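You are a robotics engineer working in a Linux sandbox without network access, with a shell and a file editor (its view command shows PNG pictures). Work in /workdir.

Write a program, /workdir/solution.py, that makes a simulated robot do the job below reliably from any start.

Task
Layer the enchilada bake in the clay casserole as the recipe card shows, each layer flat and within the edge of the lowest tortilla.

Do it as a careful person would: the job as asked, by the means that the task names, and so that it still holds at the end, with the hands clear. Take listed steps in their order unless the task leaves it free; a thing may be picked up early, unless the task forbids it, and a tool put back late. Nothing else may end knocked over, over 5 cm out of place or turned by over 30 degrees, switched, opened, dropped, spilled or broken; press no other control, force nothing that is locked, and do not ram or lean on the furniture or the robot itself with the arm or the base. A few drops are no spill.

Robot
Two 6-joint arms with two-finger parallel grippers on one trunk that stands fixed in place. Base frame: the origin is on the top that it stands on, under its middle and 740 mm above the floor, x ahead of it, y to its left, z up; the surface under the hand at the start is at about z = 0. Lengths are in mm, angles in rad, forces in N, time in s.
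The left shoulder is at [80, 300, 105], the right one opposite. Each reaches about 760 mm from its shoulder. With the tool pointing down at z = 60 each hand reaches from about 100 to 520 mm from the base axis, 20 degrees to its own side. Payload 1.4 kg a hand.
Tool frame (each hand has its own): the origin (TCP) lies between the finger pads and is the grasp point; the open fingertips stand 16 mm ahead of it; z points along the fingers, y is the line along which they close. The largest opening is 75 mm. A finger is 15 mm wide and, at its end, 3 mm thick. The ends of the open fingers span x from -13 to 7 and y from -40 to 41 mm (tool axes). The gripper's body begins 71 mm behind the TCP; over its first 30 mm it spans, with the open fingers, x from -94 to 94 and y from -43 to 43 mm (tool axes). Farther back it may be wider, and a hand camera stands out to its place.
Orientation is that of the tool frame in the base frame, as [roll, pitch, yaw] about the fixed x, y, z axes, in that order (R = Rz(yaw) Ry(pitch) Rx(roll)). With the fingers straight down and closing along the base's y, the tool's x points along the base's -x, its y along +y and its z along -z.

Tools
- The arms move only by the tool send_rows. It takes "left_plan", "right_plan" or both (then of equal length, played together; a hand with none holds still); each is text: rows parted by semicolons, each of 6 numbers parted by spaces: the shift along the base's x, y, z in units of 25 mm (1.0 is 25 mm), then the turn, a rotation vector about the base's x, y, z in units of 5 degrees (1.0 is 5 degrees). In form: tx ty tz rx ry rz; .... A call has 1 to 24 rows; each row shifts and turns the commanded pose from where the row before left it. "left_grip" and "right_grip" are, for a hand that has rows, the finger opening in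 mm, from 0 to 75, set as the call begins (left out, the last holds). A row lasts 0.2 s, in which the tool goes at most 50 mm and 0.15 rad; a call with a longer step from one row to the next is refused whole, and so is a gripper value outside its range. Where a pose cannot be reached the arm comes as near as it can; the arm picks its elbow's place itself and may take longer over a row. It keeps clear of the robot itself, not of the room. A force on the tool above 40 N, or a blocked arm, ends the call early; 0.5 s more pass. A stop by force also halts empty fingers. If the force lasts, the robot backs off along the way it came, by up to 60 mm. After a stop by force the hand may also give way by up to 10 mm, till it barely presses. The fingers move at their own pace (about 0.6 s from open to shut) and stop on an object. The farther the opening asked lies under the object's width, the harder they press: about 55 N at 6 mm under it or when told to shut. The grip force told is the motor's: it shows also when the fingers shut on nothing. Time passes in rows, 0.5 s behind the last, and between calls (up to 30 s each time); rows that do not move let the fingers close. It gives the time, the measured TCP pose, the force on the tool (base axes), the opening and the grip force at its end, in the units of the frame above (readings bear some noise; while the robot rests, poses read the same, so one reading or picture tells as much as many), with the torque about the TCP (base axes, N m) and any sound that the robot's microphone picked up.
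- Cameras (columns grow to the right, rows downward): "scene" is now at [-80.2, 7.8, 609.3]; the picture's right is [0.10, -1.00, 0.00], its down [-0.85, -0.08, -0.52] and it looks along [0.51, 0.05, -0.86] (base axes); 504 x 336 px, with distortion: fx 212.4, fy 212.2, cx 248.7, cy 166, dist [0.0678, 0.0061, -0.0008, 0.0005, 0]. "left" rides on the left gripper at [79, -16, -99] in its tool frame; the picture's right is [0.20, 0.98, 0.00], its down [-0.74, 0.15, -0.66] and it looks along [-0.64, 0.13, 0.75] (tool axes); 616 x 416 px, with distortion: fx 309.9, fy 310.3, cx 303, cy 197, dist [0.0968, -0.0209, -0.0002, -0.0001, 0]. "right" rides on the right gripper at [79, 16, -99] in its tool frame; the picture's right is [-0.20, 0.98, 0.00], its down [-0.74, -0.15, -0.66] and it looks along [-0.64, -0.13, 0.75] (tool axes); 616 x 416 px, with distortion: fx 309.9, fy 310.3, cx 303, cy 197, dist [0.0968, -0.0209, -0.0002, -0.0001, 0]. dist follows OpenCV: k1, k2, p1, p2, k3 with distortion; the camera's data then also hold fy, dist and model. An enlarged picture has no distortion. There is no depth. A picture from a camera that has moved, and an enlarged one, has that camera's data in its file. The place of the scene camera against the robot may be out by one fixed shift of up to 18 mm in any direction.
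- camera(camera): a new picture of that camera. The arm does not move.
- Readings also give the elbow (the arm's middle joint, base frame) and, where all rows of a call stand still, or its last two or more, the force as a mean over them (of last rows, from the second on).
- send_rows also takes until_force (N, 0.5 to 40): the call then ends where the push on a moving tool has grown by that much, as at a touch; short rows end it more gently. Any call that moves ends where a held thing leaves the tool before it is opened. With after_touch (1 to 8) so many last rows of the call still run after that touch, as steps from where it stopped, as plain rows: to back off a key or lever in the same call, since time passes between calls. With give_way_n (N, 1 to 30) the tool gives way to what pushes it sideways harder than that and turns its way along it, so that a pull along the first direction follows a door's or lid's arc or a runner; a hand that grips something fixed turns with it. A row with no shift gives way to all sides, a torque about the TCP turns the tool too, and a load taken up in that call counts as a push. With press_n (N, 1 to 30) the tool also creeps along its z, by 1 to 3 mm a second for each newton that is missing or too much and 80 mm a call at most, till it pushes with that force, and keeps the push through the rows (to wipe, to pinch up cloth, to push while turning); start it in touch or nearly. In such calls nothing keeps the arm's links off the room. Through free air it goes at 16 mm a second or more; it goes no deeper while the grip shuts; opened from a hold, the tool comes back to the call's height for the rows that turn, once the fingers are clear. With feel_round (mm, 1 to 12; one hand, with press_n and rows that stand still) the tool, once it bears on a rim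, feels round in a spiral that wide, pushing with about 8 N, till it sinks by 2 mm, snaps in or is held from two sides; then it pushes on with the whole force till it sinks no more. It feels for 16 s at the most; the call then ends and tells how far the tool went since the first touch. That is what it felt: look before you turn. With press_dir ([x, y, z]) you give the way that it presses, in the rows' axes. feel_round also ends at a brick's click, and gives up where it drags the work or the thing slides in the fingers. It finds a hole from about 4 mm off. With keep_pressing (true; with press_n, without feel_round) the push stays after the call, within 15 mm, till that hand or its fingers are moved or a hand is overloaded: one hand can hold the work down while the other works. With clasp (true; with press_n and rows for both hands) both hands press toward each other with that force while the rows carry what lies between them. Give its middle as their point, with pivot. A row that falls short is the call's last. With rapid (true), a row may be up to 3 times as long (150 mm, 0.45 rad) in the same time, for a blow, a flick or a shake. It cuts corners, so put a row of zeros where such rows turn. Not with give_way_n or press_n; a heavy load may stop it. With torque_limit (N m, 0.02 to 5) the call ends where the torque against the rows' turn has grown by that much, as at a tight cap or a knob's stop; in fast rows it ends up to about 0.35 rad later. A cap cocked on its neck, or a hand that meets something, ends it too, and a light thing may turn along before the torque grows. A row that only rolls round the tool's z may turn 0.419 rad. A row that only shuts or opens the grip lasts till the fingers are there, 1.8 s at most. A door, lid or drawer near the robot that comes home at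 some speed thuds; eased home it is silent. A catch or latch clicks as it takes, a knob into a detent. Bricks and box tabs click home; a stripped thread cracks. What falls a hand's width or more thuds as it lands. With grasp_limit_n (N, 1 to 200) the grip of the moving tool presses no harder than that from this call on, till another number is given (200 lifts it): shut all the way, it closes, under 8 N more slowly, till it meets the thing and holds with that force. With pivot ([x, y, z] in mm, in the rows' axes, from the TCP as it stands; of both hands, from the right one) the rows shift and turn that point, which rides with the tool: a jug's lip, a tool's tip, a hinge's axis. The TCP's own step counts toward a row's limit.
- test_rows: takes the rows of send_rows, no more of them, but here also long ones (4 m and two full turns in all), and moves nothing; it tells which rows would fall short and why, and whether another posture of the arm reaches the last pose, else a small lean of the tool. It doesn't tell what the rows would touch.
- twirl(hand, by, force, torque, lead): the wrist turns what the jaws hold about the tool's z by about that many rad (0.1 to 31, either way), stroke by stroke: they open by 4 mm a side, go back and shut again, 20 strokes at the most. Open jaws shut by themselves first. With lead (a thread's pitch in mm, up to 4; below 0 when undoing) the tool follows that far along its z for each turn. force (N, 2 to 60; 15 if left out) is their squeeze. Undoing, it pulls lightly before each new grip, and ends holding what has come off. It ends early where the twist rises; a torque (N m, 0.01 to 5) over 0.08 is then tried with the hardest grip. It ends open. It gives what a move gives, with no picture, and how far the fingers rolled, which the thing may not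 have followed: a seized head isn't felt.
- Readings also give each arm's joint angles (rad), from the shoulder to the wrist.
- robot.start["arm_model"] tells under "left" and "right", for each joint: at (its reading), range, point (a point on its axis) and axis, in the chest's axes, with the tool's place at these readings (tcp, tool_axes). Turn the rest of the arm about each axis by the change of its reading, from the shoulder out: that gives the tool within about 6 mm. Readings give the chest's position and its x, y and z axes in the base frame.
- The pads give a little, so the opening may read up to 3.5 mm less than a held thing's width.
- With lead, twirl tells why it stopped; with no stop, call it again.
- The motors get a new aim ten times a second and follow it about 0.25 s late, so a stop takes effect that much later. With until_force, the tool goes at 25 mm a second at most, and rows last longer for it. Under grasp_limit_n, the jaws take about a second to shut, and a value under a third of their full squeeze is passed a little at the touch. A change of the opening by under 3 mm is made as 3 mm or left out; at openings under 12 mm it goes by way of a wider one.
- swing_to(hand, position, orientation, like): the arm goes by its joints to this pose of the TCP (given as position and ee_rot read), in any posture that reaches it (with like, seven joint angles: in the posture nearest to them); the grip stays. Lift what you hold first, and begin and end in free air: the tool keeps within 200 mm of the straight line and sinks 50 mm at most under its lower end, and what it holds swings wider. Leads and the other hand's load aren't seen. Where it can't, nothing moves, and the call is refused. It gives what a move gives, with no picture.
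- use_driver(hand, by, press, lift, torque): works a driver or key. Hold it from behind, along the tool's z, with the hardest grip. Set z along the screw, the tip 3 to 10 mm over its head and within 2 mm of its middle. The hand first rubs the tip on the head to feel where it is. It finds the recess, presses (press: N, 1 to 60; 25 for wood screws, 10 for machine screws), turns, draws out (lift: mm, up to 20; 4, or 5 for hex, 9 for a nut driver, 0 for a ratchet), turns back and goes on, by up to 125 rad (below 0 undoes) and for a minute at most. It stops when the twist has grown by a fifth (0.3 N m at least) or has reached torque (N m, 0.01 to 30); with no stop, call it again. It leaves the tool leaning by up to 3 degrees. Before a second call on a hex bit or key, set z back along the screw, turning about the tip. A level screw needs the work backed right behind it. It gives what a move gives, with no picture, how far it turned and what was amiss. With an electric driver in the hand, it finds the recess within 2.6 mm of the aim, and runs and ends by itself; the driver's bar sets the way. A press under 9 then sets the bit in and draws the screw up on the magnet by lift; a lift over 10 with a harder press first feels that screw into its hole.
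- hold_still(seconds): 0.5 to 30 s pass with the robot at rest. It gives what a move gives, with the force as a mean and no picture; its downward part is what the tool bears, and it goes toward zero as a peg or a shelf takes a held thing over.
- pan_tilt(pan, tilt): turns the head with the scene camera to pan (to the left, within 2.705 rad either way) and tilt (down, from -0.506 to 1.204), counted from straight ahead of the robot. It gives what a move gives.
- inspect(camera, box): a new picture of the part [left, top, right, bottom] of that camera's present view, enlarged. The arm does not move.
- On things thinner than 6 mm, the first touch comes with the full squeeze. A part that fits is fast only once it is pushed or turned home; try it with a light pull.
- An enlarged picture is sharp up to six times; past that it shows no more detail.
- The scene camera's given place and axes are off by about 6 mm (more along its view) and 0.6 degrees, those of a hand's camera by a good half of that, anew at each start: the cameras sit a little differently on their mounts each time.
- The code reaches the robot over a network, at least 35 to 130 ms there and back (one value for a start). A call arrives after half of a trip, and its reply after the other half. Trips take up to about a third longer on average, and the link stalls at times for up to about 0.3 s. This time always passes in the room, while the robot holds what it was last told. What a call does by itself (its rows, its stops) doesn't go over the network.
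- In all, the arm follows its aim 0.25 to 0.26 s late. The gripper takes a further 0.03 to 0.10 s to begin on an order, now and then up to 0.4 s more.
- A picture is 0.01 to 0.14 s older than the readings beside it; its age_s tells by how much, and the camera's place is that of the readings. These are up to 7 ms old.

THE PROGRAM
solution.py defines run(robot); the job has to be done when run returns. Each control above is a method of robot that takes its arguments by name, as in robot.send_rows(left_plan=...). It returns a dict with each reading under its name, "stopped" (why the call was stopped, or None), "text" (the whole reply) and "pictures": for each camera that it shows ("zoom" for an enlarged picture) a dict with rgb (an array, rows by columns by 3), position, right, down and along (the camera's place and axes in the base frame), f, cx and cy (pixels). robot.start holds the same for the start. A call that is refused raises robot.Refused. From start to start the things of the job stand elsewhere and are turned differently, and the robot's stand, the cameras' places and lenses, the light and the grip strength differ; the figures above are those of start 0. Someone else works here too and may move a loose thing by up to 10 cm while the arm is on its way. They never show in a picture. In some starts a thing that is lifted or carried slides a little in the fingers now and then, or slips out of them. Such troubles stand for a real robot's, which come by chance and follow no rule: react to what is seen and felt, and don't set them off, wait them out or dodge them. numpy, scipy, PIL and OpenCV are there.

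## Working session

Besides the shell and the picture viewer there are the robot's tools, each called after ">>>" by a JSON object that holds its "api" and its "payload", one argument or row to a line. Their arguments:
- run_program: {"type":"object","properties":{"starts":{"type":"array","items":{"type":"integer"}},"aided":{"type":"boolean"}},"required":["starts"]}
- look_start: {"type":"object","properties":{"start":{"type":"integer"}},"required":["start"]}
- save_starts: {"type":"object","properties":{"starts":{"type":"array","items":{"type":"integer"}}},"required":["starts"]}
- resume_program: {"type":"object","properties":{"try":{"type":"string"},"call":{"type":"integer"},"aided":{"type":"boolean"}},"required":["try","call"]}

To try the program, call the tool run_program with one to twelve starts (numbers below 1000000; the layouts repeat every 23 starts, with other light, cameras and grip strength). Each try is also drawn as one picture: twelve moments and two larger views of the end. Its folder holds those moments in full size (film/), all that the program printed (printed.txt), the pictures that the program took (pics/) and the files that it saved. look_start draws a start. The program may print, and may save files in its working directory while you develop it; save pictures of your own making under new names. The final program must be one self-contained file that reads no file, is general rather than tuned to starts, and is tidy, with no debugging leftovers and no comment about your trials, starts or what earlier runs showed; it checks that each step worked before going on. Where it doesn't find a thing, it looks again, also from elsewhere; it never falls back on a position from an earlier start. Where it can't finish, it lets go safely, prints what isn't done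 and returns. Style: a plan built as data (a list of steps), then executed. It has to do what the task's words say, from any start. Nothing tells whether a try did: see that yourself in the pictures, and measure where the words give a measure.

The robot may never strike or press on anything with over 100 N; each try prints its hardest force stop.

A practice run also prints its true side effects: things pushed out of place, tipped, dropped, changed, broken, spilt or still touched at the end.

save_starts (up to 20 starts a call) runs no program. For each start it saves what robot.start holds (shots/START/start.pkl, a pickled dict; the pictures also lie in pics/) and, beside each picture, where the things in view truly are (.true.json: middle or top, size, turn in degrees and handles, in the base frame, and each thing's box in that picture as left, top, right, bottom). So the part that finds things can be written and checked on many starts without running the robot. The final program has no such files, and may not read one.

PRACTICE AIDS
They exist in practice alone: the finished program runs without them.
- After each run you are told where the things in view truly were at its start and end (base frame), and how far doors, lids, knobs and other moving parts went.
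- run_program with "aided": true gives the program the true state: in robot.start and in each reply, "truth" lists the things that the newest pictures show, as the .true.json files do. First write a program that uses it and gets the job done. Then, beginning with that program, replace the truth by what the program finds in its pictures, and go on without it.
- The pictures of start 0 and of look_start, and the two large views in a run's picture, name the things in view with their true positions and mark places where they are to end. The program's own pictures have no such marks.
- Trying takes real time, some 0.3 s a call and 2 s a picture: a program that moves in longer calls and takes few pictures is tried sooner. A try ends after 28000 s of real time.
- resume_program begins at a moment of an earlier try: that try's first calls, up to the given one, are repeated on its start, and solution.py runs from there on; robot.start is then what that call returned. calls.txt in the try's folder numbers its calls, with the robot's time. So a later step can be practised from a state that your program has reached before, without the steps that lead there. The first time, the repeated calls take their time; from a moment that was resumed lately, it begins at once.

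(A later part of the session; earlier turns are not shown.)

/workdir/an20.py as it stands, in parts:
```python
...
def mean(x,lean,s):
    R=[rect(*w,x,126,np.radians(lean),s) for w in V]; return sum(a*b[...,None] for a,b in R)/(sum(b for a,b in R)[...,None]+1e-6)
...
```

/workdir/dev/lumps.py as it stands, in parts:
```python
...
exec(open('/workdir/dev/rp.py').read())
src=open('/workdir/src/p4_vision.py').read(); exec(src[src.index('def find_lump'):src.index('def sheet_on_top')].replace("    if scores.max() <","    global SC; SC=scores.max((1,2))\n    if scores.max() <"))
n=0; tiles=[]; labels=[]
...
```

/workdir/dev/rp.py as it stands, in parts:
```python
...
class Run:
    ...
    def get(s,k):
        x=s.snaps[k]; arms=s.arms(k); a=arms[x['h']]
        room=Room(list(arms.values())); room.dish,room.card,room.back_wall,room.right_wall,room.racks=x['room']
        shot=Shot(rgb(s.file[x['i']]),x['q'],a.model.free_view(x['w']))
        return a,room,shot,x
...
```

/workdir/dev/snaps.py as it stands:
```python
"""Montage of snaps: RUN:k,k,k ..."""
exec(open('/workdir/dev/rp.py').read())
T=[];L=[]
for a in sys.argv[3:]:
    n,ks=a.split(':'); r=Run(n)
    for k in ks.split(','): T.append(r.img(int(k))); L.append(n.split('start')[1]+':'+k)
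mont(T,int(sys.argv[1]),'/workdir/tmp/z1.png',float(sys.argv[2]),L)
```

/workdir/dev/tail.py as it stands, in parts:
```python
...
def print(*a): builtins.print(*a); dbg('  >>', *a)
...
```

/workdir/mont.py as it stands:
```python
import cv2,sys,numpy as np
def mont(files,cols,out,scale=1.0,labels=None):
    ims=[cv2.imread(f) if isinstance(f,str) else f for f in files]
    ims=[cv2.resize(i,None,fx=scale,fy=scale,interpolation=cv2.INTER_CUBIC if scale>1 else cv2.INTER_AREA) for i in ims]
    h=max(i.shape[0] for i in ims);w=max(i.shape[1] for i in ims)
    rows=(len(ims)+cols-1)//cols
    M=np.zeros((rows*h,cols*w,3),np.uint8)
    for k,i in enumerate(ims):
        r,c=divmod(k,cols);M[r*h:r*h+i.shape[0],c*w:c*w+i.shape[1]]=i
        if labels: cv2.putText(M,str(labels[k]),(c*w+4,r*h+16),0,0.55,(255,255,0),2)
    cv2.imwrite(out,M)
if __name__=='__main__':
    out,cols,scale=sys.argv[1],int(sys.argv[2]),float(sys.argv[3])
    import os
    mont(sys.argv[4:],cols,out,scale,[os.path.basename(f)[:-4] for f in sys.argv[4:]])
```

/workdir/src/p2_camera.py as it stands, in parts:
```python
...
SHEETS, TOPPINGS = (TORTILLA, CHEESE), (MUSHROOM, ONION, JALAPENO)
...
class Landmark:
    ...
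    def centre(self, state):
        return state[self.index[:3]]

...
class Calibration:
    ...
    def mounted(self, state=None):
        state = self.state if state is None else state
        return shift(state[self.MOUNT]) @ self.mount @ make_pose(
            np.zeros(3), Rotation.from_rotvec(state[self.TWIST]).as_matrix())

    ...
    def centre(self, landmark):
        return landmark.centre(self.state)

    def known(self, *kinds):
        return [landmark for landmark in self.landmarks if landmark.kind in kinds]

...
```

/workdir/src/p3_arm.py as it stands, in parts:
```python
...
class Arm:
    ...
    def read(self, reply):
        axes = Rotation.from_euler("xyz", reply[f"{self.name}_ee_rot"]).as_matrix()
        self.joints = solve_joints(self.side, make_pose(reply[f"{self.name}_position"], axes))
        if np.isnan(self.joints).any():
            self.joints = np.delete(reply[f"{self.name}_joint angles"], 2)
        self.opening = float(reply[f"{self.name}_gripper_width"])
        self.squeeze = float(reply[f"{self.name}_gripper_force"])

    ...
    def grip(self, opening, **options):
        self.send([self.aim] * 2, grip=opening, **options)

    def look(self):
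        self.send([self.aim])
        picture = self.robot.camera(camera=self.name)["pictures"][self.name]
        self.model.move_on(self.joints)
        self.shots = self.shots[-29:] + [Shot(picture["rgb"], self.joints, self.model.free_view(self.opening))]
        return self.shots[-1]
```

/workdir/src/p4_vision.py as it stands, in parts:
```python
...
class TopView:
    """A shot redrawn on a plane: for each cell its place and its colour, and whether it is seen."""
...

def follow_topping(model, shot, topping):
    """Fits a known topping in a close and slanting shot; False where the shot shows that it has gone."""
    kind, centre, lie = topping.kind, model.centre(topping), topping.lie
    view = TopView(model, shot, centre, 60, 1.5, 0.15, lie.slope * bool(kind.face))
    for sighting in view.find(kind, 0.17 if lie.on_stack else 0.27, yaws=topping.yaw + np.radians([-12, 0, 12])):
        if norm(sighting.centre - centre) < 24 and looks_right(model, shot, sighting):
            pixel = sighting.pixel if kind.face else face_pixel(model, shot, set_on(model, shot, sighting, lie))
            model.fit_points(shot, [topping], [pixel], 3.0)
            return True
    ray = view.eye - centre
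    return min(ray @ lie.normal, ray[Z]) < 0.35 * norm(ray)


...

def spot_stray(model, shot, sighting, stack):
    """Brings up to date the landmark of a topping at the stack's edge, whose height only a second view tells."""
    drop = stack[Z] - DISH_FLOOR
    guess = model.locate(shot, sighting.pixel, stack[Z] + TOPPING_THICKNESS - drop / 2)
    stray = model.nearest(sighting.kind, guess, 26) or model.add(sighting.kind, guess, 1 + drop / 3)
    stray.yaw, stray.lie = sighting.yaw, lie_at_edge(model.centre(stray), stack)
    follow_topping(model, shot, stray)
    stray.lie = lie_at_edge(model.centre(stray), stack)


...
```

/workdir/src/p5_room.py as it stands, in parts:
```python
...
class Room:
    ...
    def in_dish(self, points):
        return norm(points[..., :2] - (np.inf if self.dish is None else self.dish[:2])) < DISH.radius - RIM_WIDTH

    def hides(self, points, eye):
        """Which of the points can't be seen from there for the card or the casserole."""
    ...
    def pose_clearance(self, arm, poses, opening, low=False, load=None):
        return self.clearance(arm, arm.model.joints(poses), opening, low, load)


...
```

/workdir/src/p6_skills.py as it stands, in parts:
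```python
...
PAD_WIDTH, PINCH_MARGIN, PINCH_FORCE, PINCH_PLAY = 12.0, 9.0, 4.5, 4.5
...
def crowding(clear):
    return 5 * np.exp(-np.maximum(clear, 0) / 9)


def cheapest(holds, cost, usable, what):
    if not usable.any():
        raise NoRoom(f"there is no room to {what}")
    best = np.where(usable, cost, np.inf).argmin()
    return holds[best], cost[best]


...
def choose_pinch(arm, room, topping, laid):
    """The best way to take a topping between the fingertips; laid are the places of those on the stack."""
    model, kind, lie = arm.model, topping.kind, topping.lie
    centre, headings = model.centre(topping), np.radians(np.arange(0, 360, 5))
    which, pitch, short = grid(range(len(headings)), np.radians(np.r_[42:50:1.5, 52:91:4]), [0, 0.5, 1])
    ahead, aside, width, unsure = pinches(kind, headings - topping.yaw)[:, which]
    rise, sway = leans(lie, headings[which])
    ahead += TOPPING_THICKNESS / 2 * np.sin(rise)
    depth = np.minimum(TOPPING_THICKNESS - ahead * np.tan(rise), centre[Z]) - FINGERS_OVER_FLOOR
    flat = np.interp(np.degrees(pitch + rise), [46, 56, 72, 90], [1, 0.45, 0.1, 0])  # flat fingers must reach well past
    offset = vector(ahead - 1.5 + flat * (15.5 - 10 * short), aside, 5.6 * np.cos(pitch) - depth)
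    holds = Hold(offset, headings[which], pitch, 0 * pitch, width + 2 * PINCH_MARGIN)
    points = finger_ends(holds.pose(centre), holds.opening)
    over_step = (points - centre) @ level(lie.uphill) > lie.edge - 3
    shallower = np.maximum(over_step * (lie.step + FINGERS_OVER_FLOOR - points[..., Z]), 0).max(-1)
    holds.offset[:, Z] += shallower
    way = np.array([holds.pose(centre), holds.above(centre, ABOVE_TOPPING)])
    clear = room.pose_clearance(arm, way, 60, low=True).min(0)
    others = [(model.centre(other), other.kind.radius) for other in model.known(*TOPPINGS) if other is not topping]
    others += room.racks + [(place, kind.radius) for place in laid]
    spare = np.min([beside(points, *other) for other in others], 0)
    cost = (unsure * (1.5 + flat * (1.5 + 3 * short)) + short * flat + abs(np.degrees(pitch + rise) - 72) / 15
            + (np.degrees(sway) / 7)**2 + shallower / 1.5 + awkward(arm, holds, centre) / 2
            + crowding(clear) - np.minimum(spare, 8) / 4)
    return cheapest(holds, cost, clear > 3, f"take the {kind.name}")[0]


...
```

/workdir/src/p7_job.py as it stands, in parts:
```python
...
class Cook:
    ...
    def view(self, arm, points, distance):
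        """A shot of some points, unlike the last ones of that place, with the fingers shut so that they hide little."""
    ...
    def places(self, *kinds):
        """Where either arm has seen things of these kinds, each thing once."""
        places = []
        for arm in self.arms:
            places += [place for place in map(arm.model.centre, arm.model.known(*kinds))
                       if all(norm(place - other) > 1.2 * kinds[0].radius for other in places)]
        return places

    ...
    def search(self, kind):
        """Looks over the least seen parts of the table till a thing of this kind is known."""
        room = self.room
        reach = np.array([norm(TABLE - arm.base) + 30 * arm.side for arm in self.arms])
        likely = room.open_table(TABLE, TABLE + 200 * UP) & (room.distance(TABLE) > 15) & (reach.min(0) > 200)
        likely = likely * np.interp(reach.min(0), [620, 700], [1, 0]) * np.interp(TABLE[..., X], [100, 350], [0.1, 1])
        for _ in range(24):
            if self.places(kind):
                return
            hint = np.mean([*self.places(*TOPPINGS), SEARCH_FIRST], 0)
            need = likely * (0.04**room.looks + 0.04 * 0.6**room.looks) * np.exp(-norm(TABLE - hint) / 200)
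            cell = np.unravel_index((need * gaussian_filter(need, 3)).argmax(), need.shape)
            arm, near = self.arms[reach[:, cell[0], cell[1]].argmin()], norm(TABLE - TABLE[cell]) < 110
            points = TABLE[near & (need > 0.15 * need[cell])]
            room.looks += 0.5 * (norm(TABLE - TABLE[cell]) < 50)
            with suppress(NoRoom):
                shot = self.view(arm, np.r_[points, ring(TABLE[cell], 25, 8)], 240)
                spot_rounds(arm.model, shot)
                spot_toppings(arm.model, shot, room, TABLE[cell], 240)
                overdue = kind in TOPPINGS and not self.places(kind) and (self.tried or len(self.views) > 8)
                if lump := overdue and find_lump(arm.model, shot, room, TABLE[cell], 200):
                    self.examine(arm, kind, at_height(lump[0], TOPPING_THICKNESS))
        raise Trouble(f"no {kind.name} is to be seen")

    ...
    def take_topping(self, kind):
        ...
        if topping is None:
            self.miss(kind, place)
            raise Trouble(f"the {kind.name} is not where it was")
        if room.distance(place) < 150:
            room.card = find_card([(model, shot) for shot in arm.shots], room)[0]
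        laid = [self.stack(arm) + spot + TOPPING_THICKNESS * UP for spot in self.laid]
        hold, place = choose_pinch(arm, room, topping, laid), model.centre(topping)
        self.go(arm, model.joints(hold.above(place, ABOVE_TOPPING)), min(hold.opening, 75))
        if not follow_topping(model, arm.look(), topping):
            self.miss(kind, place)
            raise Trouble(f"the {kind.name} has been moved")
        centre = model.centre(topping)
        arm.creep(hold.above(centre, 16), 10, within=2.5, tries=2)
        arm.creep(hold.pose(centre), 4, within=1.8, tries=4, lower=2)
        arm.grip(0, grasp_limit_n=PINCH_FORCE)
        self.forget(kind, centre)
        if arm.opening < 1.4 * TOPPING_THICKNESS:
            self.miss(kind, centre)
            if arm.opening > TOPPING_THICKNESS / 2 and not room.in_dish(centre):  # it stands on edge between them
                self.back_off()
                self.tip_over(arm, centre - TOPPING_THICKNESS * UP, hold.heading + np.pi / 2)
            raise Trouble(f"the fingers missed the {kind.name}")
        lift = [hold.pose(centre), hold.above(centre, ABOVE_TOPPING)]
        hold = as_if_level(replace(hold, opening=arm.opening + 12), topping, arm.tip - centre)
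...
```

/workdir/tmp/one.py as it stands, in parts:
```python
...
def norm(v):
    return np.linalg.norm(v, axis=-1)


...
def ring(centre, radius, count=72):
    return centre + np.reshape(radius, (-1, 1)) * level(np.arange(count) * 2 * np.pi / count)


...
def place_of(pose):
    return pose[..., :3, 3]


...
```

```bash
cd /workdir && grep -v "^   card\|wall" runs/029_start0/dbg.txt | cut -c1-200 | sed -n 18,75p; echo; grep -v "^   card\|wall" runs/029_start8/dbg.txt | cut -c1-200 | tail -32 | head -16
```

```text
   laid [0,0] views 1 strays 0
   RESULT dish [-1,-2] off [-2.5,-2.9] h 11.0 [-4,-8,10] top 12.0 open 1.0
== layer 3, mushroom slice 1 of 3 t 204 cpu 24
   pinch right [413,-299,18] mu[-1,0,0] tilt [0,0] turn 89 hd 5 p 72 r 0 off [1.0,0.0,-7.3] w 56 clear [78]
   grip 0 -> 0.0 tip [412.3,-298.2,8.6] hd 6 p 72 32.4
  >> layer 3, mushroom slice 1 of 3: the fingers missed the mushroom slice
   grip 14 -> 13.9 tip [412.2,-298.3,8.5] hd 6 p 72 0.0
   pinch right [413,-220,18] mu[-1,-1,0] tilt [0,0] turn 91 hd 355 p 72 r 0 off [1.0,0.0,-7.3] w 56 clear [78]
   grip 0 -> 32.0 tip [412.4,-219.1,8.2] hd -4 p 72 6.0
   held [-0.4,0.0,-9.8] 32.0
   DROP mushroom slice tip [329,97,44] from dish 37 twist 0
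  >> layer 3, mushroom slice 1 of 3: forced
   grip 0 -> 0.0 tip [329.4,97.2,70.8] hd 54 p 72 37.8
   laid [-18,-26] views 4 strays 0
== layer 3, mushroom slice 2 of 3 t 265 cpu 31
   pinch right [542,-335,18] mu[-2,1,0] tilt [0,0] turn 17 hd 305 p 72 r 0 off [-0.4,0.5,-6.9] w 54 clear [49]
   grip 0 -> 33.3 tip [543.5,-334.7,6.8] hd -55 p 72 3.5
   held [1.0,0.5,-10.6] 29.2
   DROP mushroom slice tip [438,54,75] from dish 114 twist 0
  >> layer 3, mushroom slice 2 of 3: forced
   grip 0 -> 0.0 tip [404.9,103.4,80.2] hd 54 p 66 26.5
   laid [-18,-26] views 7 strays 0
   pinch right [497,-279,18] mu[1,-1,0] tilt [0,0] turn 89 hd 5 p 72 r 0 off [1.0,0.0,-7.0] w 56 clear [78]
   grip 0 -> 33.3 tip [497.7,-278.0,8.9] hd 6 p 72 3.8
   held [0.8,0.0,-8.4] 33.3
   grip 45 -> 45.2 tip [335.2,155.5,22.2] hd 66 p 67 0.0
== layer 3, mushroom slice 3 of 3 t 347 cpu 39
  >> layer 3, mushroom slice 3 of 3: the mushroom slice is not where it was
   grip 14 -> 13.9 tip [377.8,149.2,143.3] hd -67 p 45 0.0
   pinch right [437,57,10] mu[-2,1,0] tilt [0,0] turn 26 hd 50 p 72 r 0 off [1.0,0.2,-7.2] w 54 clear [3]
   grip 0 -> 37.7 tip [435.5,62.1,9.2] hd 53 p 71 3.0
   held [3.2,0.2,-0.8] 33.0
  >> layer 3, mushroom slice 3 of 3: the mushroom slice has slipped from the fingers
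   grip 0 -> 0.0 tip [382.9,129.7,89.6] hd 67 p 63 8.5
   laid [-18,-26] [-14,30] views 12 strays 0
  >> layer 3, mushroom slice 3 of 3: the mushroom slice is not where it was
   grip 14 -> 13.9 tip [344.1,174.2,107.5] hd -32 p 63 0.0
   lump 200 [439,46,0] 72 snap 65
   lump 200 [442,51,0] 84 snap 67
   pinch right [434,57,10] mu[-3,1,0] tilt [0,0] turn 33 hd 45 p 72 r 0 off [2.6,0.2,-7.2] w 54 clear [4]
   grip 0 -> 36.4 tip [433.9,62.8,9.3] hd 47 p 71 4.1
   held [4.0,0.2,-0.9] 31.6
  >> layer 3, mushroom slice 3 of 3: the mushroom slice has slipped from the fingers
   grip 0 -> 0.0 tip [385.0,130.5,91.6] hd 66 p 63 16.4
   laid [-18,-26] [-14,30] views 32 strays 0
   lump 200 [441,46,0] 85 snap 84
   lump 45 [442,48,0] 75 snap 85
   TIP [442,48,0]
   lump 45 [438,47,0] 60 snap 86
   TIP [438,47,0]
   lump 45 [438,46,0] 68 snap 88
   TIP [438,46,0]
  >> layer 3, mushroom slice 3 of 3: the mushroom slice is not where it was
   grip 14 -> 13.9 tip [383.2,68.9,65.0] hd 78 p 72 0.1
   lump 200 [465,87,0] 103 snap 93
   lump 45 [461,77,0] 114 snap 94
   TIP [461,77,0]
   lump 200 [456,69,0] 96 snap 95

   lump 200 [419,-72,0] -161 snap 54
   pinch left [419,-66,10] mu[4,-1,0] tilt [0,0] turn 29 hd 305 p 72 r 0 off [1.6,0.2,-7.3] w 54 clear [12]
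  >> layer 3, mushroom slice 3 of 3: the mushroom slice has been moved
   pinch right [415,-64,10] mu[0,1,0] tilt [0,0] turn 29 hd 305 p 80 r 0 off [0.9,0.2,-7.7] w 54 clear [14]
  >> layer 3, mushroom slice 3 of 3: the mushroom slice has been moved
   pinch left [418,-66,10] mu[3,-1,0] tilt [0,0] turn 29 hd 305 p 72 r 0 off [1.6,0.2,-7.3] w 54 clear [11]
  >> layer 3, mushroom slice 3 of 3: the mushroom slice has been moved
   pinch right [416,-64,10] mu[1,1,0] tilt [0,0] turn 29 hd 305 p 80 r 0 off [0.9,0.2,-7.6] w 54 clear [14]
  >> layer 3, mushroom slice 3 of 3: the mushroom slice has been moved
   lump 200 [416,-74,0] 65 snap 67
   lump 45 [416,-76,0] 105 snap 69
   TIP [416,-76,0]
  >> layer 3, mushroom slice 3 of 3: there is no room to tip a slice over
   grip 14 -> 14.0 tip [324.2,31.4,125.4] hd -80 p 63 0.0
   pinch right [416,-65,10] mu[1,0,0] tilt [0,0] turn 29 hd 305 p 76 r 0 off [1.2,0.2,-7.6] w 54 clear [12]
  >> layer 3, mushroom slice 3 of 3: the mushroom slice has been moved
```

```bash
cd /workdir && python3 - <<'E'
import sys; sys.path.insert(0,'dev'); from sub import sub
sub('p4_vision.py',
('def follow_topping(model, shot, topping):','def follow_topping(model, shot, room, topping):'),
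('''    view = TopView(model, shot, centre, 60, 1.5, 0.15, lie.slope * bool(kind.face))
''','''    view = TopView(model, shot, centre, 60, 1.5, 0.15, lie.slope * bool(kind.face))
    view.seen &= ~room.hides(view.places, view.eye)
'''),
('''    return min(ray @ lie.normal, ray[Z]) < 0.35 * norm(ray)
''','''    return min(ray @ lie.normal, ray[Z]) < 0.35 * norm(ray) or room.hides(ring(centre, 12, 8), view.eye).any()
'''),
('def spot_stray(model, shot, sighting, stack):','def spot_stray(model, shot, room, sighting, stack):'),
('    follow_topping(model, shot, stray)','    follow_topping(model, shot, room, stray)'))
sub('p6_skills.py',
('''    clear = room.pose_clearance(arm, way, 60, low=True).min(0)
    others =''','''    clear = room.pose_clearance(arm, way, 60, low=True).min(0)
    astride = (room.in_dish(points) != room.in_dish(centre)).any(-1)
    hidden = room.hides(ring(centre, kind.radius, 8), place_of(way[1] @ model.mounted())[:, None]).mean(-1)
    others ='''),
('''            + crowding(clear) - np.minimum(spare, 8) / 4)
    return cheapest(holds, cost, clear > 3, f"take the {kind.name}")[0]''',
'''            + crowding(clear) - np.minimum(spare, 8) / 4 + 3 * hidden)
    return cheapest(holds, cost, (clear > 3) & ~astride, f"take the {kind.name}")[0]'''))
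sub('p7_job.py',
('if not follow_topping(model, arm.look(), topping):','if not follow_topping(model, arm.look(), room, topping):'),
('spot_stray(model, shot, sighting, stack)','spot_stray(model, shot, self.room, sighting, stack)'),
('''        arm.grip(0, grasp_limit_n=PINCH_FORCE)
''','''        with suppress(Slipped):  # it may shift as the fingers take it; their opening tells the rest
            arm.grip(0, grasp_limit_n=PINCH_FORCE)
'''),
('        for _ in range(24):\n            if self.places(kind):','        for _ in range(14):\n            if self.places(kind):'))
E
cat dev/rp.py | head -60 | cut -c1-220; cat dev/lumps.py | cut -c1-200
```

```text
"""Replay helper: Run(name) gives snaps with shots and models."""
import pickle, glob, os, sys, json, numpy as np, cv2
os.environ['OMP_NUM_THREADS']='1'
sys.path.insert(0,'/workdir')
exec(''.join(open(f).read() for f in sorted(glob.glob('/workdir/src/p*.py'))))
from mont import mont
np.set_printoptions(precision=1, suppress=True, linewidth=170)
KINDS={k.name:k for k in (DISH,*SHEETS,*TOPPINGS)}
def rgb(f): return cv2.imread(f)[...,::-1].copy()
class Run:
    def __init__(s,name):
        s.dir=f'/workdir/runs/{name}'; s.name=name
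        s.st,s.calls=pickle.load(open(s.dir+'/log.pkl','rb')); s.snaps=pickle.load(open(s.dir+'/snaps.pkl','rb'))
        files=[f for f in sorted(glob.glob(s.dir+'/pics/*.png'),key=lambda f:int(os.path.basename(f).split('_')[0])) if not os.path.basename(f).startswith('000')]
        cams=[i for i,c in enumerate(s.calls) if c[3].get('pictures')]
        s.file=dict(zip(cams,files))
        for c in s.st['pictures']: s.st['pictures'][c]['rgb']=rgb(f'{s.dir}/pics/000_{c}.png')
        class R: start=s.st
        s.R=R
    def arms(s,k,before=False):
        """both arms as at snap k (state right after the look, before any fitting)"""
        arms={n:Arm(s.R,n) for n in SIDES}
        for n,a in arms.items():
            sn=[x for x in s.snaps[:k+1] if x['h']==n]
            if not sn: continue
            x=sn[-1]; m=a.model
            m.state=x['state'].copy(); m.covariance=x['cov'].astype(float); m.last=x['q']
            m.covariance=(m.covariance+m.covariance.T)/2+np.diag(np.diag(m.covariance))*1e-5
            m.landmarks=[Landmark(KINDS[nm],ix.copy(),y,su,Lie(**li[0]) if li and li[0] else Lie()) for nm,ix,y,su,*li in x['marks']]
            a.joints=a.aim=x['q']; a.opening=x['w']
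        return arms
    def get(s,k):
        x=s.snaps[k]; arms=s.arms(k); a=arms[x['h']]
        room=Room(list(arms.values())); room.dish,room.card,room.back_wall,room.right_wall,room.racks=x['room']
        shot=Shot(rgb(s.file[x['i']]),x['q'],a.model.free_view(x['w']))
        return a,room,shot,x
    def truth(s,k): return s.calls[s.snaps[k]['i']][3].get('truth') or []
    def img(s,k): return cv2.imread(s.file[s.snaps[k]['i']])
    def list(s,f=lambda x:True):
        for k,x in enumerate(s.snaps):
            if f(x): print(k,x['i']+1,x['h'][0],x['step'][:28],'/'.join(x['fn'][:2]),round(x['w']))
"""Lumps in the search and close views of logged runs."""
exec(open('/workdir/dev/rp.py').read())
src=open('/workdir/src/p4_vision.py').read(); exec(src[src.index('def find_lump'):src.index('def sheet_on_top')].replace("    if scores.max() <","    global SC; SC=scores.max((1,2))\n    if scores.max
n=0; tiles=[]; labels=[]
for p in sys.argv[1:]:
  for d in sorted(glob.glob(f'/workdir/runs/{p}*')):
    r=Run(os.path.basename(d))
    for k,x in enumerate(r.snaps):
        if x['fn'][0]!='view' or x['fn'][1] not in('search','take_topping','examine'): continue
        a,room,shot,x=r.get(k); m=a.model; ctr=m.locate(shot,np.array([300.,110]),10)
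        follow_rounds(m,shot); spot_toppings(m,shot,room,ctr,240); n+=1
        l=find_lump(m,shot,room,ctr,200)
        T=[t for t in r.truth(k) if any(s in t['name'] for s in('mush','onion','jala'))]
        edge=[t for t in T if 40<(t.get('tilt')or 0)<140]
        if l or edge:
            t=l and min(T,key=lambda t:norm((t['centre']-l[0])[:2]),default=None)
            if t and norm((t['centre']-l[0])[:2])<18 and not edge: continue
            print(r.name,k,x['fn'][1],np.round(SC,2).tolist(),l and (l[0],round(np.degrees(l[1]))),[(t['name'][:4],t['centre'],t.get('yaw'),t.get('tilt')) for t in edge])
            im=r.img(k)
            if l: cv2.circle(im,tuple(int(v) for v in m.project(m.camera(shot.joints),l[0][None]+14*UP)[0]),25,(255,0,255),2)
            tiles.append(im); labels.append(f'{r.name[9:]} {k}')
print(n,'views',len(tiles),'shown')
if tiles: mont(tiles[:20],4,'/workdir/tmp/z1.png',0.5,labels)
```

```bash
cd /workdir && cat > dev/repinch.py <<'E'
"""Old and new pinch choice and following on logged runs."""
exec(open('/workdir/dev/rp.py').read())
old={}; exec(''.join(open(f).read() for f in sorted(glob.glob('/workdir/old/src_ctx12b/p*.py'))),old)
import types
def oldf(n): return types.FunctionType(old[n].__code__,globals())
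oc,of=oldf('choose_pinch'),oldf('follow_topping')
n=d=0
for p in sys.argv[1:]:
  for dd in sorted(glob.glob(f'/workdir/runs/{p}*')):
    r=Run(os.path.basename(dd)); cnt=0
    for k,x in enumerate(r.snaps):
        if x['fn'][0]!='take_topping' or cnt>12: continue
        cnt+=1
        a,room,shot,x=r.get(k); m=a.model
        T=[l for l in m.known(*TOPPINGS) if l.kind.name in x['step'] or 'check' in x['step']]
        if not T: continue
        t=min(T,key=lambda l:norm((m.centre(l)-a.tip)[:2])); c=m.centre(t).copy(); n+=1
        if norm((c-room.dish)[:2])>230: continue
        H=[]
        for f in (oc,choose_pinch):
            try: h=f(a,room,t,[]); H.append((round(np.degrees(h.heading)),round(np.degrees(h.pitch))))
            except NoRoom: H.append(None)
        s=m.state.copy(),m.covariance.copy()
        f0=of(m,shot,t); c0=m.centre(t).copy(); m.state,m.covariance=s
        f1=follow_topping(m,shot,room,t); c1=m.centre(t)
        print(r.name,k,t.kind.name[:4],'r',round(norm((c-room.dish)[:2])),H,f0,f1,round(norm(c1-c0),1),'<<<' if H[0]!=H[1] or f0!=f1 or norm(c1-c0)>0.3 else '')
print(n)
E
ls old/src_ctx12b; timeout 560 python3 dev/repinch.py 029_start0 029_start8 026 2>&1 | tail -70
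```

```text
p1_geometry.py
p2_camera.py
p3_arm.py
p4_vision.py
p5_room.py
p6_skills.py
p7_job.py
029_start0 56 mush r 112 [None, None] True True 0.1 
029_start0 77 mush r 110 [None, None] True True 0.0 
029_start0 197 mush r 108 [(10, 88), (10, 88)] False True 0.0 <<<
029_start0 213 mush r 109 [None, None] True True 0.0 
029_start8 49 mush r 181 [(95, 56), (95, 56)] True True 0.0 
029_start8 53 mush r 119 [None, None] False True 0.0 <<<
029_start8 57 mush r 122 [None, None] False True 0.0 <<<
029_start8 60 mush r 118 [None, None] False True 0.0 <<<
029_start8 63 mush r 122 [None, None] False True 0.0 <<<
029_start8 66 mush r 119 [None, None] False True 0.0 <<<
029_start8 71 mush r 119 [None, None] False True 0.0 <<<
029_start8 76 mush r 119 [(115, 45), (115, 45)] False True 0.0 <<<
029_start8 80 mush r 122 [None, None] False True 0.0 <<<
029_start8 83 mush r 119 [None, None] False True 0.0 <<<
029_start8 86 mush r 123 [None, None] False True 0.0 <<<
026_start0 45 mush r 68 [None, None] True True 0.0 
026_start0 92 jala r 206 [(35, 72), (35, 72)] True True 0.0 
026_start0 103 jala r 66 [None, None] True True 2.1 <<<
026_start1 40 mush r 225 [(55, 72), (55, 72)] True True 0.0 
026_start1 48 mush r 54 [None, None] True True 0.0 
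026_start12 50 mush r 64 [None, None] True True 0.0 
026_start12 68 onio r 228 [(95, 84), (95, 84)] False False 0.0 
026_start12 73 onio r 212 [(90, 72), (90, 72)] True True 0.0 
026_start12 76 onio r 220 [(5, 72), (5, 72)] True True 0.0 
026_start12 105 jala r 156 [(340, 72), (340, 72)] True True 0.0 
026_start12 170 jala r 83 [(80, 48), None] True True 0.0 <<<
026_start12 177 jala r 84 [(75, 42), None] True True 0.0 <<<
026_start15 53 mush r 156 [(345, 72), (345, 72)] True True 0.0 
026_start15 98 jala r 198 [(35, 72), (35, 72)] True True 0.0 
026_start16 66 onio r 206 [(50, 72), (50, 72)] True True 0.0 
026_start16 94 jala r 188 [(45, 72), (45, 72)] True True 0.0 
026_start17 48 mush r 224 [(340, 72), (340, 72)] True True 0.0 
026_start20 68 onio r 187 [(65, 72), (65, 72)] True True 0.0 
026_start20 89 jala r 189 [None, None] True True 0.0 
026_start22 43 mush r 164 [None, None] True True 0.0 
026_start5 45 mush r 65 [None, None] True True 0.0 
026_start5 76 onio r 203 [(45, 72), (45, 72)] True True 0.0 
026_start5 106 jala r 82 [None, None] True True 0.0 
026_start5 111 jala r 80 [None, None] True True 0.0 
026_start6 84 jala r 198 [(50, 72), (50, 72)] True True 0.0 
121
```

```bash
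cd /workdir && sed -i 's/^        a,room,shot,x=r.get(k); m=a.model$/        a,room,shot,x=r.get(k); m=a.model\n        o=[b for b in room.arms if b is not a][0]; o.joints=resting(o,room)/; s/>230: continue/>175: continue/' dev/repinch.py && timeout 560 python3 dev/repinch.py 029_start0 029_start8 026 2>&1 | tail -70
```

```text
029_start0 56 mush r 112 [(50, 72), None] True True 0.1 <<<
029_start0 77 mush r 110 [(45, 72), None] True True 0.0 <<<
029_start0 197 mush r 108 [(10, 88), (10, 88)] False True 0.0 <<<
029_start0 213 mush r 109 [(300, 72), (20, 88)] True True 0.0 <<<
029_start8 53 mush r 119 [(305, 80), (305, 88)] False True 0.0 <<<
029_start8 57 mush r 122 [(305, 72), (305, 76)] False True 0.0 <<<
029_start8 60 mush r 118 [(305, 80), (125, 56)] False True 0.0 <<<
029_start8 63 mush r 122 [(305, 72), (305, 76)] False True 0.0 <<<
029_start8 66 mush r 119 [(305, 80), (300, 88)] False True 0.0 <<<
029_start8 71 mush r 119 [(305, 76), (305, 88)] False True 0.0 <<<
029_start8 76 mush r 119 [(305, 76), (305, 88)] False True 0.0 <<<
029_start8 80 mush r 122 [(305, 72), (305, 76)] False True 0.0 <<<
029_start8 83 mush r 119 [(305, 80), (305, 88)] False True 0.0 <<<
029_start8 86 mush r 123 [(305, 72), (305, 72)] False True 0.0 <<<
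026_start0 45 mush r 68 [(55, 80), (55, 80)] True True 0.0 
026_start0 103 jala r 66 [(110, 56), (110, 56)] True True 2.1 <<<
026_start1 48 mush r 54 [(355, 76), (355, 76)] True True 0.0 
026_start12 50 mush r 64 [(115, 72), (115, 72)] True True 0.0 
026_start12 105 jala r 156 [(10, 72), (10, 72)] True True 0.0 
026_start12 170 jala r 83 [(85, 76), None] True True 0.0 <<<
026_start12 177 jala r 84 [(75, 76), None] True True 0.0 <<<
026_start15 53 mush r 156 [(345, 72), (345, 72)] True True 0.0 
026_start22 43 mush r 164 [(355, 72), (355, 72)] True True 0.0 
026_start5 45 mush r 65 [(15, 68), (15, 68)] True True 0.0 
026_start5 106 jala r 82 [(35, 60), None] True True 0.0 <<<
026_start5 111 jala r 80 [(35, 64), None] True True 0.0 <<<
121
```

```bash
cd /workdir && grep -v "^   card\|wall" runs/026_start5/dbg.txt | cut -c1-200 | tail -32; echo; grep -v "^   card\|wall" runs/026_start12/dbg.txt | cut -c1-200 | tail -24; python3 dev/snaps.py 3 0.8 026_start5:105,106,111 026_start12:169,170,177
```

```text
   laid [-18,-31] [-17,27] views 41 strays 1
  >> check layer 9: the jalapeno ring is not where it was
   grip 14 -> 13.9 tip [304.4,223.2,162.4] hd -62 p 45 0.0
   stray [83,3,33] score 0.42 tilt 29 true tilt 127 ja[1,-2,7]
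   laid [-18,32] [-19,-25] views 45 strays 1
   stray [83,3,33] score 0.46 tilt 29 true tilt 127 ja[1,-1,7]
   pinch left [377,138,33] ja[1,-1,7] tilt [-24,15] turn 150 hd 330 p 68 r 0 off [12.0,0.0,-5.0] w 45 clear [4]
   grip 0 -> 32.1 tip [389.5,135.5,34.0] hd -27 p 68 2.5
   held [12.3,0.0,8.2] 27.4
   setting off lengthwise 83 cost 0.1
  >> check layer 9: the jalapeno ring has slipped from the fingers
   stray [82,10,33] score 0.43 tilt 29 true tilt 127 ja[2,6,7]
   laid [-17,32] [-13,-24] views 49 strays 1
   pinch left [376,144,33] ja[2,6,7] tilt [-24,15] turn 155 hd 335 p 68 r 0 off [11.9,0.0,-5.0] w 45 clear [3]
   grip 0 -> 31.3 tip [388.4,141.2,33.3] hd -23 p 68 3.4
   !! 686 stopped in row 4 (left hand): the held thing left the tool; the commanded pose is now the measured one []
  >> check layer 9: stopped in row 4 (left hand): the held thing left the tool; the commanded pose is now the measured one
   laid [-22,31] [-15,-25] views 56 strays 0
  >> check layer 9: no jalapeno ring is to be seen
   grip 14 -> 13.9 tip [380.7,-89.9,129.8] hd 3 p 54 0.1
   stray [84,-1,33] score 0.45 tilt 29 true tilt 127 ja[6,-3,7]
   laid [-14,-39] [-20,21] views 83 strays 1
   stray [83,0,29] score 0.45 tilt 27 true tilt 127 ja[5,-2,3]
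   pinch right [377,134,29] ja[5,-2,3] tilt [-22,15] turn 35 hd 35 p 64 r 0 off [12.1,0.0,-4.6] w 45 clear [4]
   grip 0 -> 39.8 tip [390.2,141.0,40.4] hd 35 p 63 3.7
   held [12.3,0.0,15.2] 34.9
   setting off lengthwise 60 cost 0.0
  >> check layer 9: the jalapeno ring has slipped from the fingers
== let go t 1463 cpu 171
== take the hands away t 1463 cpu 171
  >> Not done: check layer 9
end 1468.7 calls 821 pics 192 cpu 171

   grip 14 -> 14.0 tip [265.0,110.6,45.8] hd 83 p 75 1.2
   stray [-33,79,33] score 0.41 tilt 29 true tilt 90 ja[-5,10,7]
   laid [-22,-27] [30,-3] views 71 strays 1
   pinch right [270,106,33] ja[-4,10,7] tilt [-24,15] turn 80 hd 80 p 76 r 0 off [6.9,0.0,-5.7] w 45 clear [4]
   grip 0 -> 11.2 tip [261.3,114.5,44.8] hd 89 p 75 2.8
  >> check layer 9: the fingers missed the jalapeno ring
   stray [-30,79,33] score 0.45 tilt 29 true tilt 90 ja[-2,10,7]
   laid [-22,-28] [29,-4] views 77 strays 1
  >> check layer 9: the jalapeno ring is not where it was
   grip 14 -> 14.0 tip [247.2,184.0,120.3] hd -77 p 45 0.1
   stray [-30,79,33] score 0.4 tilt 29 true tilt 90 ja[-3,3,7]
   laid [29,3] [-21,-22] views 82 strays 1
   pinch left [272,99,33] ja[-3,3,7] tilt [-22,19] turn 70 hd 70 p 76 r 0 off [5.1,0.0,-5.7] w 45 clear [4]
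   grip 0 -> 32.8 tip [268.7,107.7,24.2] hd 75 p 76 3.0
   held [9.6,0.0,1.0] 29.2
   setting off lengthwise 39 cost 0.0
  >> check layer 9: the jalapeno ring has slipped from the fingers
   laid [-22,-22] [29,4] views 89 strays 0
  >> check layer 9: no jalapeno ring is to be seen
   grip 14 -> 14.0 tip [463.3,34.7,140.7] hd 75 p 44 0.1
== let go t 1598 cpu 218
== take the hands away t 1598 cpu 218
  >> Not done: check layer 9
end 1603.7 calls 909 pics 224 cpu 218
```

View /workdir/tmp/z1.png

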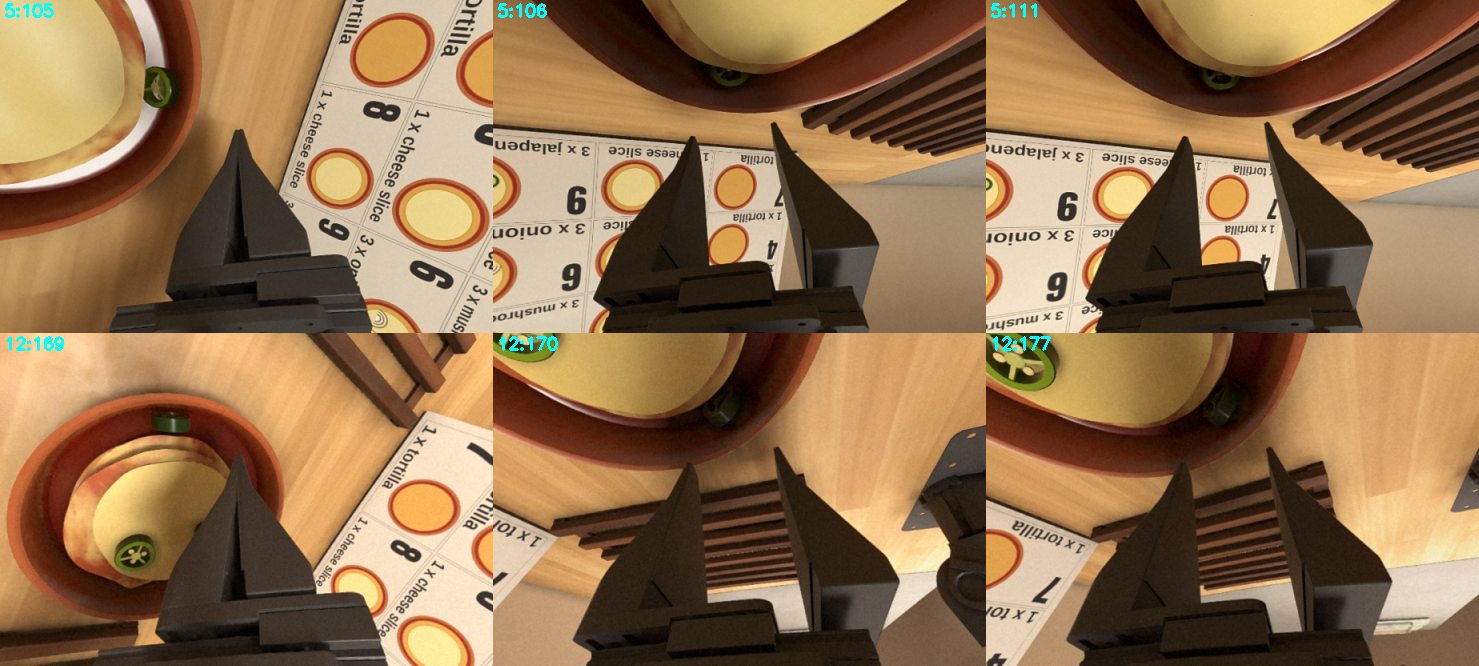

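```bash
cd /workdir && cat dryall.sh; (time ./dryall.sh) 2>&1 | tail -32 | cut -c1-160; awk 'length>120' src/p*.py | wc -l; python3 -m pyflakes <(cat src/p*.py) 2>&1 | head
```

```text
#!/bin/bash
export OMP_NUM_THREADS=1
seq 0 22 | xargs -P2 -I{} sh -c 'python3 /workdir/dev/dry.py {} >/dev/null 2>&1'
for n in $(seq 0 22); do echo "$n: $(tail -1 /workdir/tmp/f$n/dbg.txt) minp $(grep pinch /workdir/tmp/f$n/dbg.txt | sed 's/.* p \([0-9]*\) .*clear \[\(.*\)\]/\1(\2)/' | sort -n | head -2 | tr '\n' ' ') left $(grep -c 'pinch left' /workdir/tmp/f$n/dbg.txt)"; grep -E ">>|Error" /workdir/tmp/f$n/dbg.txt | grep -v layered | cut -c1-120 | uniq -c | head -5; done
0: end 722.8000000000236 calls 481 pics 98 cpu 16 minp 44(14) 64(30)  left 0
1: end 752.2000000000289 calls 484 pics 99 cpu 19 minp 48(17) 56(35)  left 0
2: end 739.6000000000272 calls 494 pics 101 cpu 19 minp 45(16) 45(9)  left 1
3: end 748.4000000000277 calls 498 pics 99 cpu 17 minp 42(8) 52(29)  left 0
4: end 769.4000000000318 calls 508 pics 101 cpu 19 minp 42(8) 56(22)  left 1
5: end 725.6000000000246 calls 479 pics 96 cpu 16 minp 64(28) 68(7)  left 0
6: end 739.0000000000261 calls 503 pics 102 cpu 18 minp 60(39) 68(18)  left 0
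7: end 747.4000000000286 calls 498 pics 103 cpu 18 minp 42(10) 48(20)  left 1
8: end 725.600000000024 calls 487 pics 95 cpu 19 minp 60(25) 60(26)  left 0
9: end 743.8000000000263 calls 492 pics 97 cpu 18 minp 44(13) 46(18)  left 1
10: end 742.4000000000273 calls 483 pics 96 cpu 18 minp 52(24) 60(23)  left 1
11: end 778.8000000000337 calls 523 pics 108 cpu 19 minp 68(27) 68(48)  left 1
      1   >> layer 3, mushroom slice 3 of 3: the left camera can't get a view
12: end 772.0000000000321 calls 518 pics 107 cpu 23 minp 56(19) 56(20)  left 1
13: end 729.8000000000256 calls 472 pics 94 cpu 19 minp 52(26) 56(32)  left 1
14: end 755.8000000000294 calls 494 pics 97 cpu 19 minp 42(4) 64(20)  left 0
15: end 757.4000000000293 calls 510 pics 108 cpu 21 minp 50(25) 60(29)  left 1
      1   >> layer 3, mushroom slice 3 of 3: no mushroom slice is to be seen
16: end 721.2000000000236 calls 491 pics 100 cpu 18 minp 46(19) 60(37)  left 0
17: end 733.6000000000261 calls 486 pics 98 cpu 19 minp 52(24) 60(41)  left 0
18: end 743.4000000000264 calls 493 pics 100 cpu 18 minp 60(26) 60(26)  left 1
19: end 755.2000000000302 calls 493 pics 103 cpu 19 minp 56(26) 56(36)  left 0
20: end 757.000000000029 calls 493 pics 97 cpu 17 minp 52(29) 56(18)  left 1
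21: end 753.600000000029 calls 493 pics 101 cpu 18 minp 45(18) 56(36)  left 1
22: end 730.0000000000256 calls 479 pics 96 cpu 15 minp 56(23) 60(32)  left 1

real	3m39.916s
user	6m40.999s
sys	0m23.286s
0
python3.13: No module named pyflakes
```

```bash
cd /workdir && sed -i 's/for _ in range(14):/for _ in range(18):/' src/p7_job.py && cat src/p*.py > solution.py && cp -r src old/src_ctx13a && python3 -c "import ast;ast.parse(open('solution.py').read())" && grep -c "" solution.py
```

```text
2066
```

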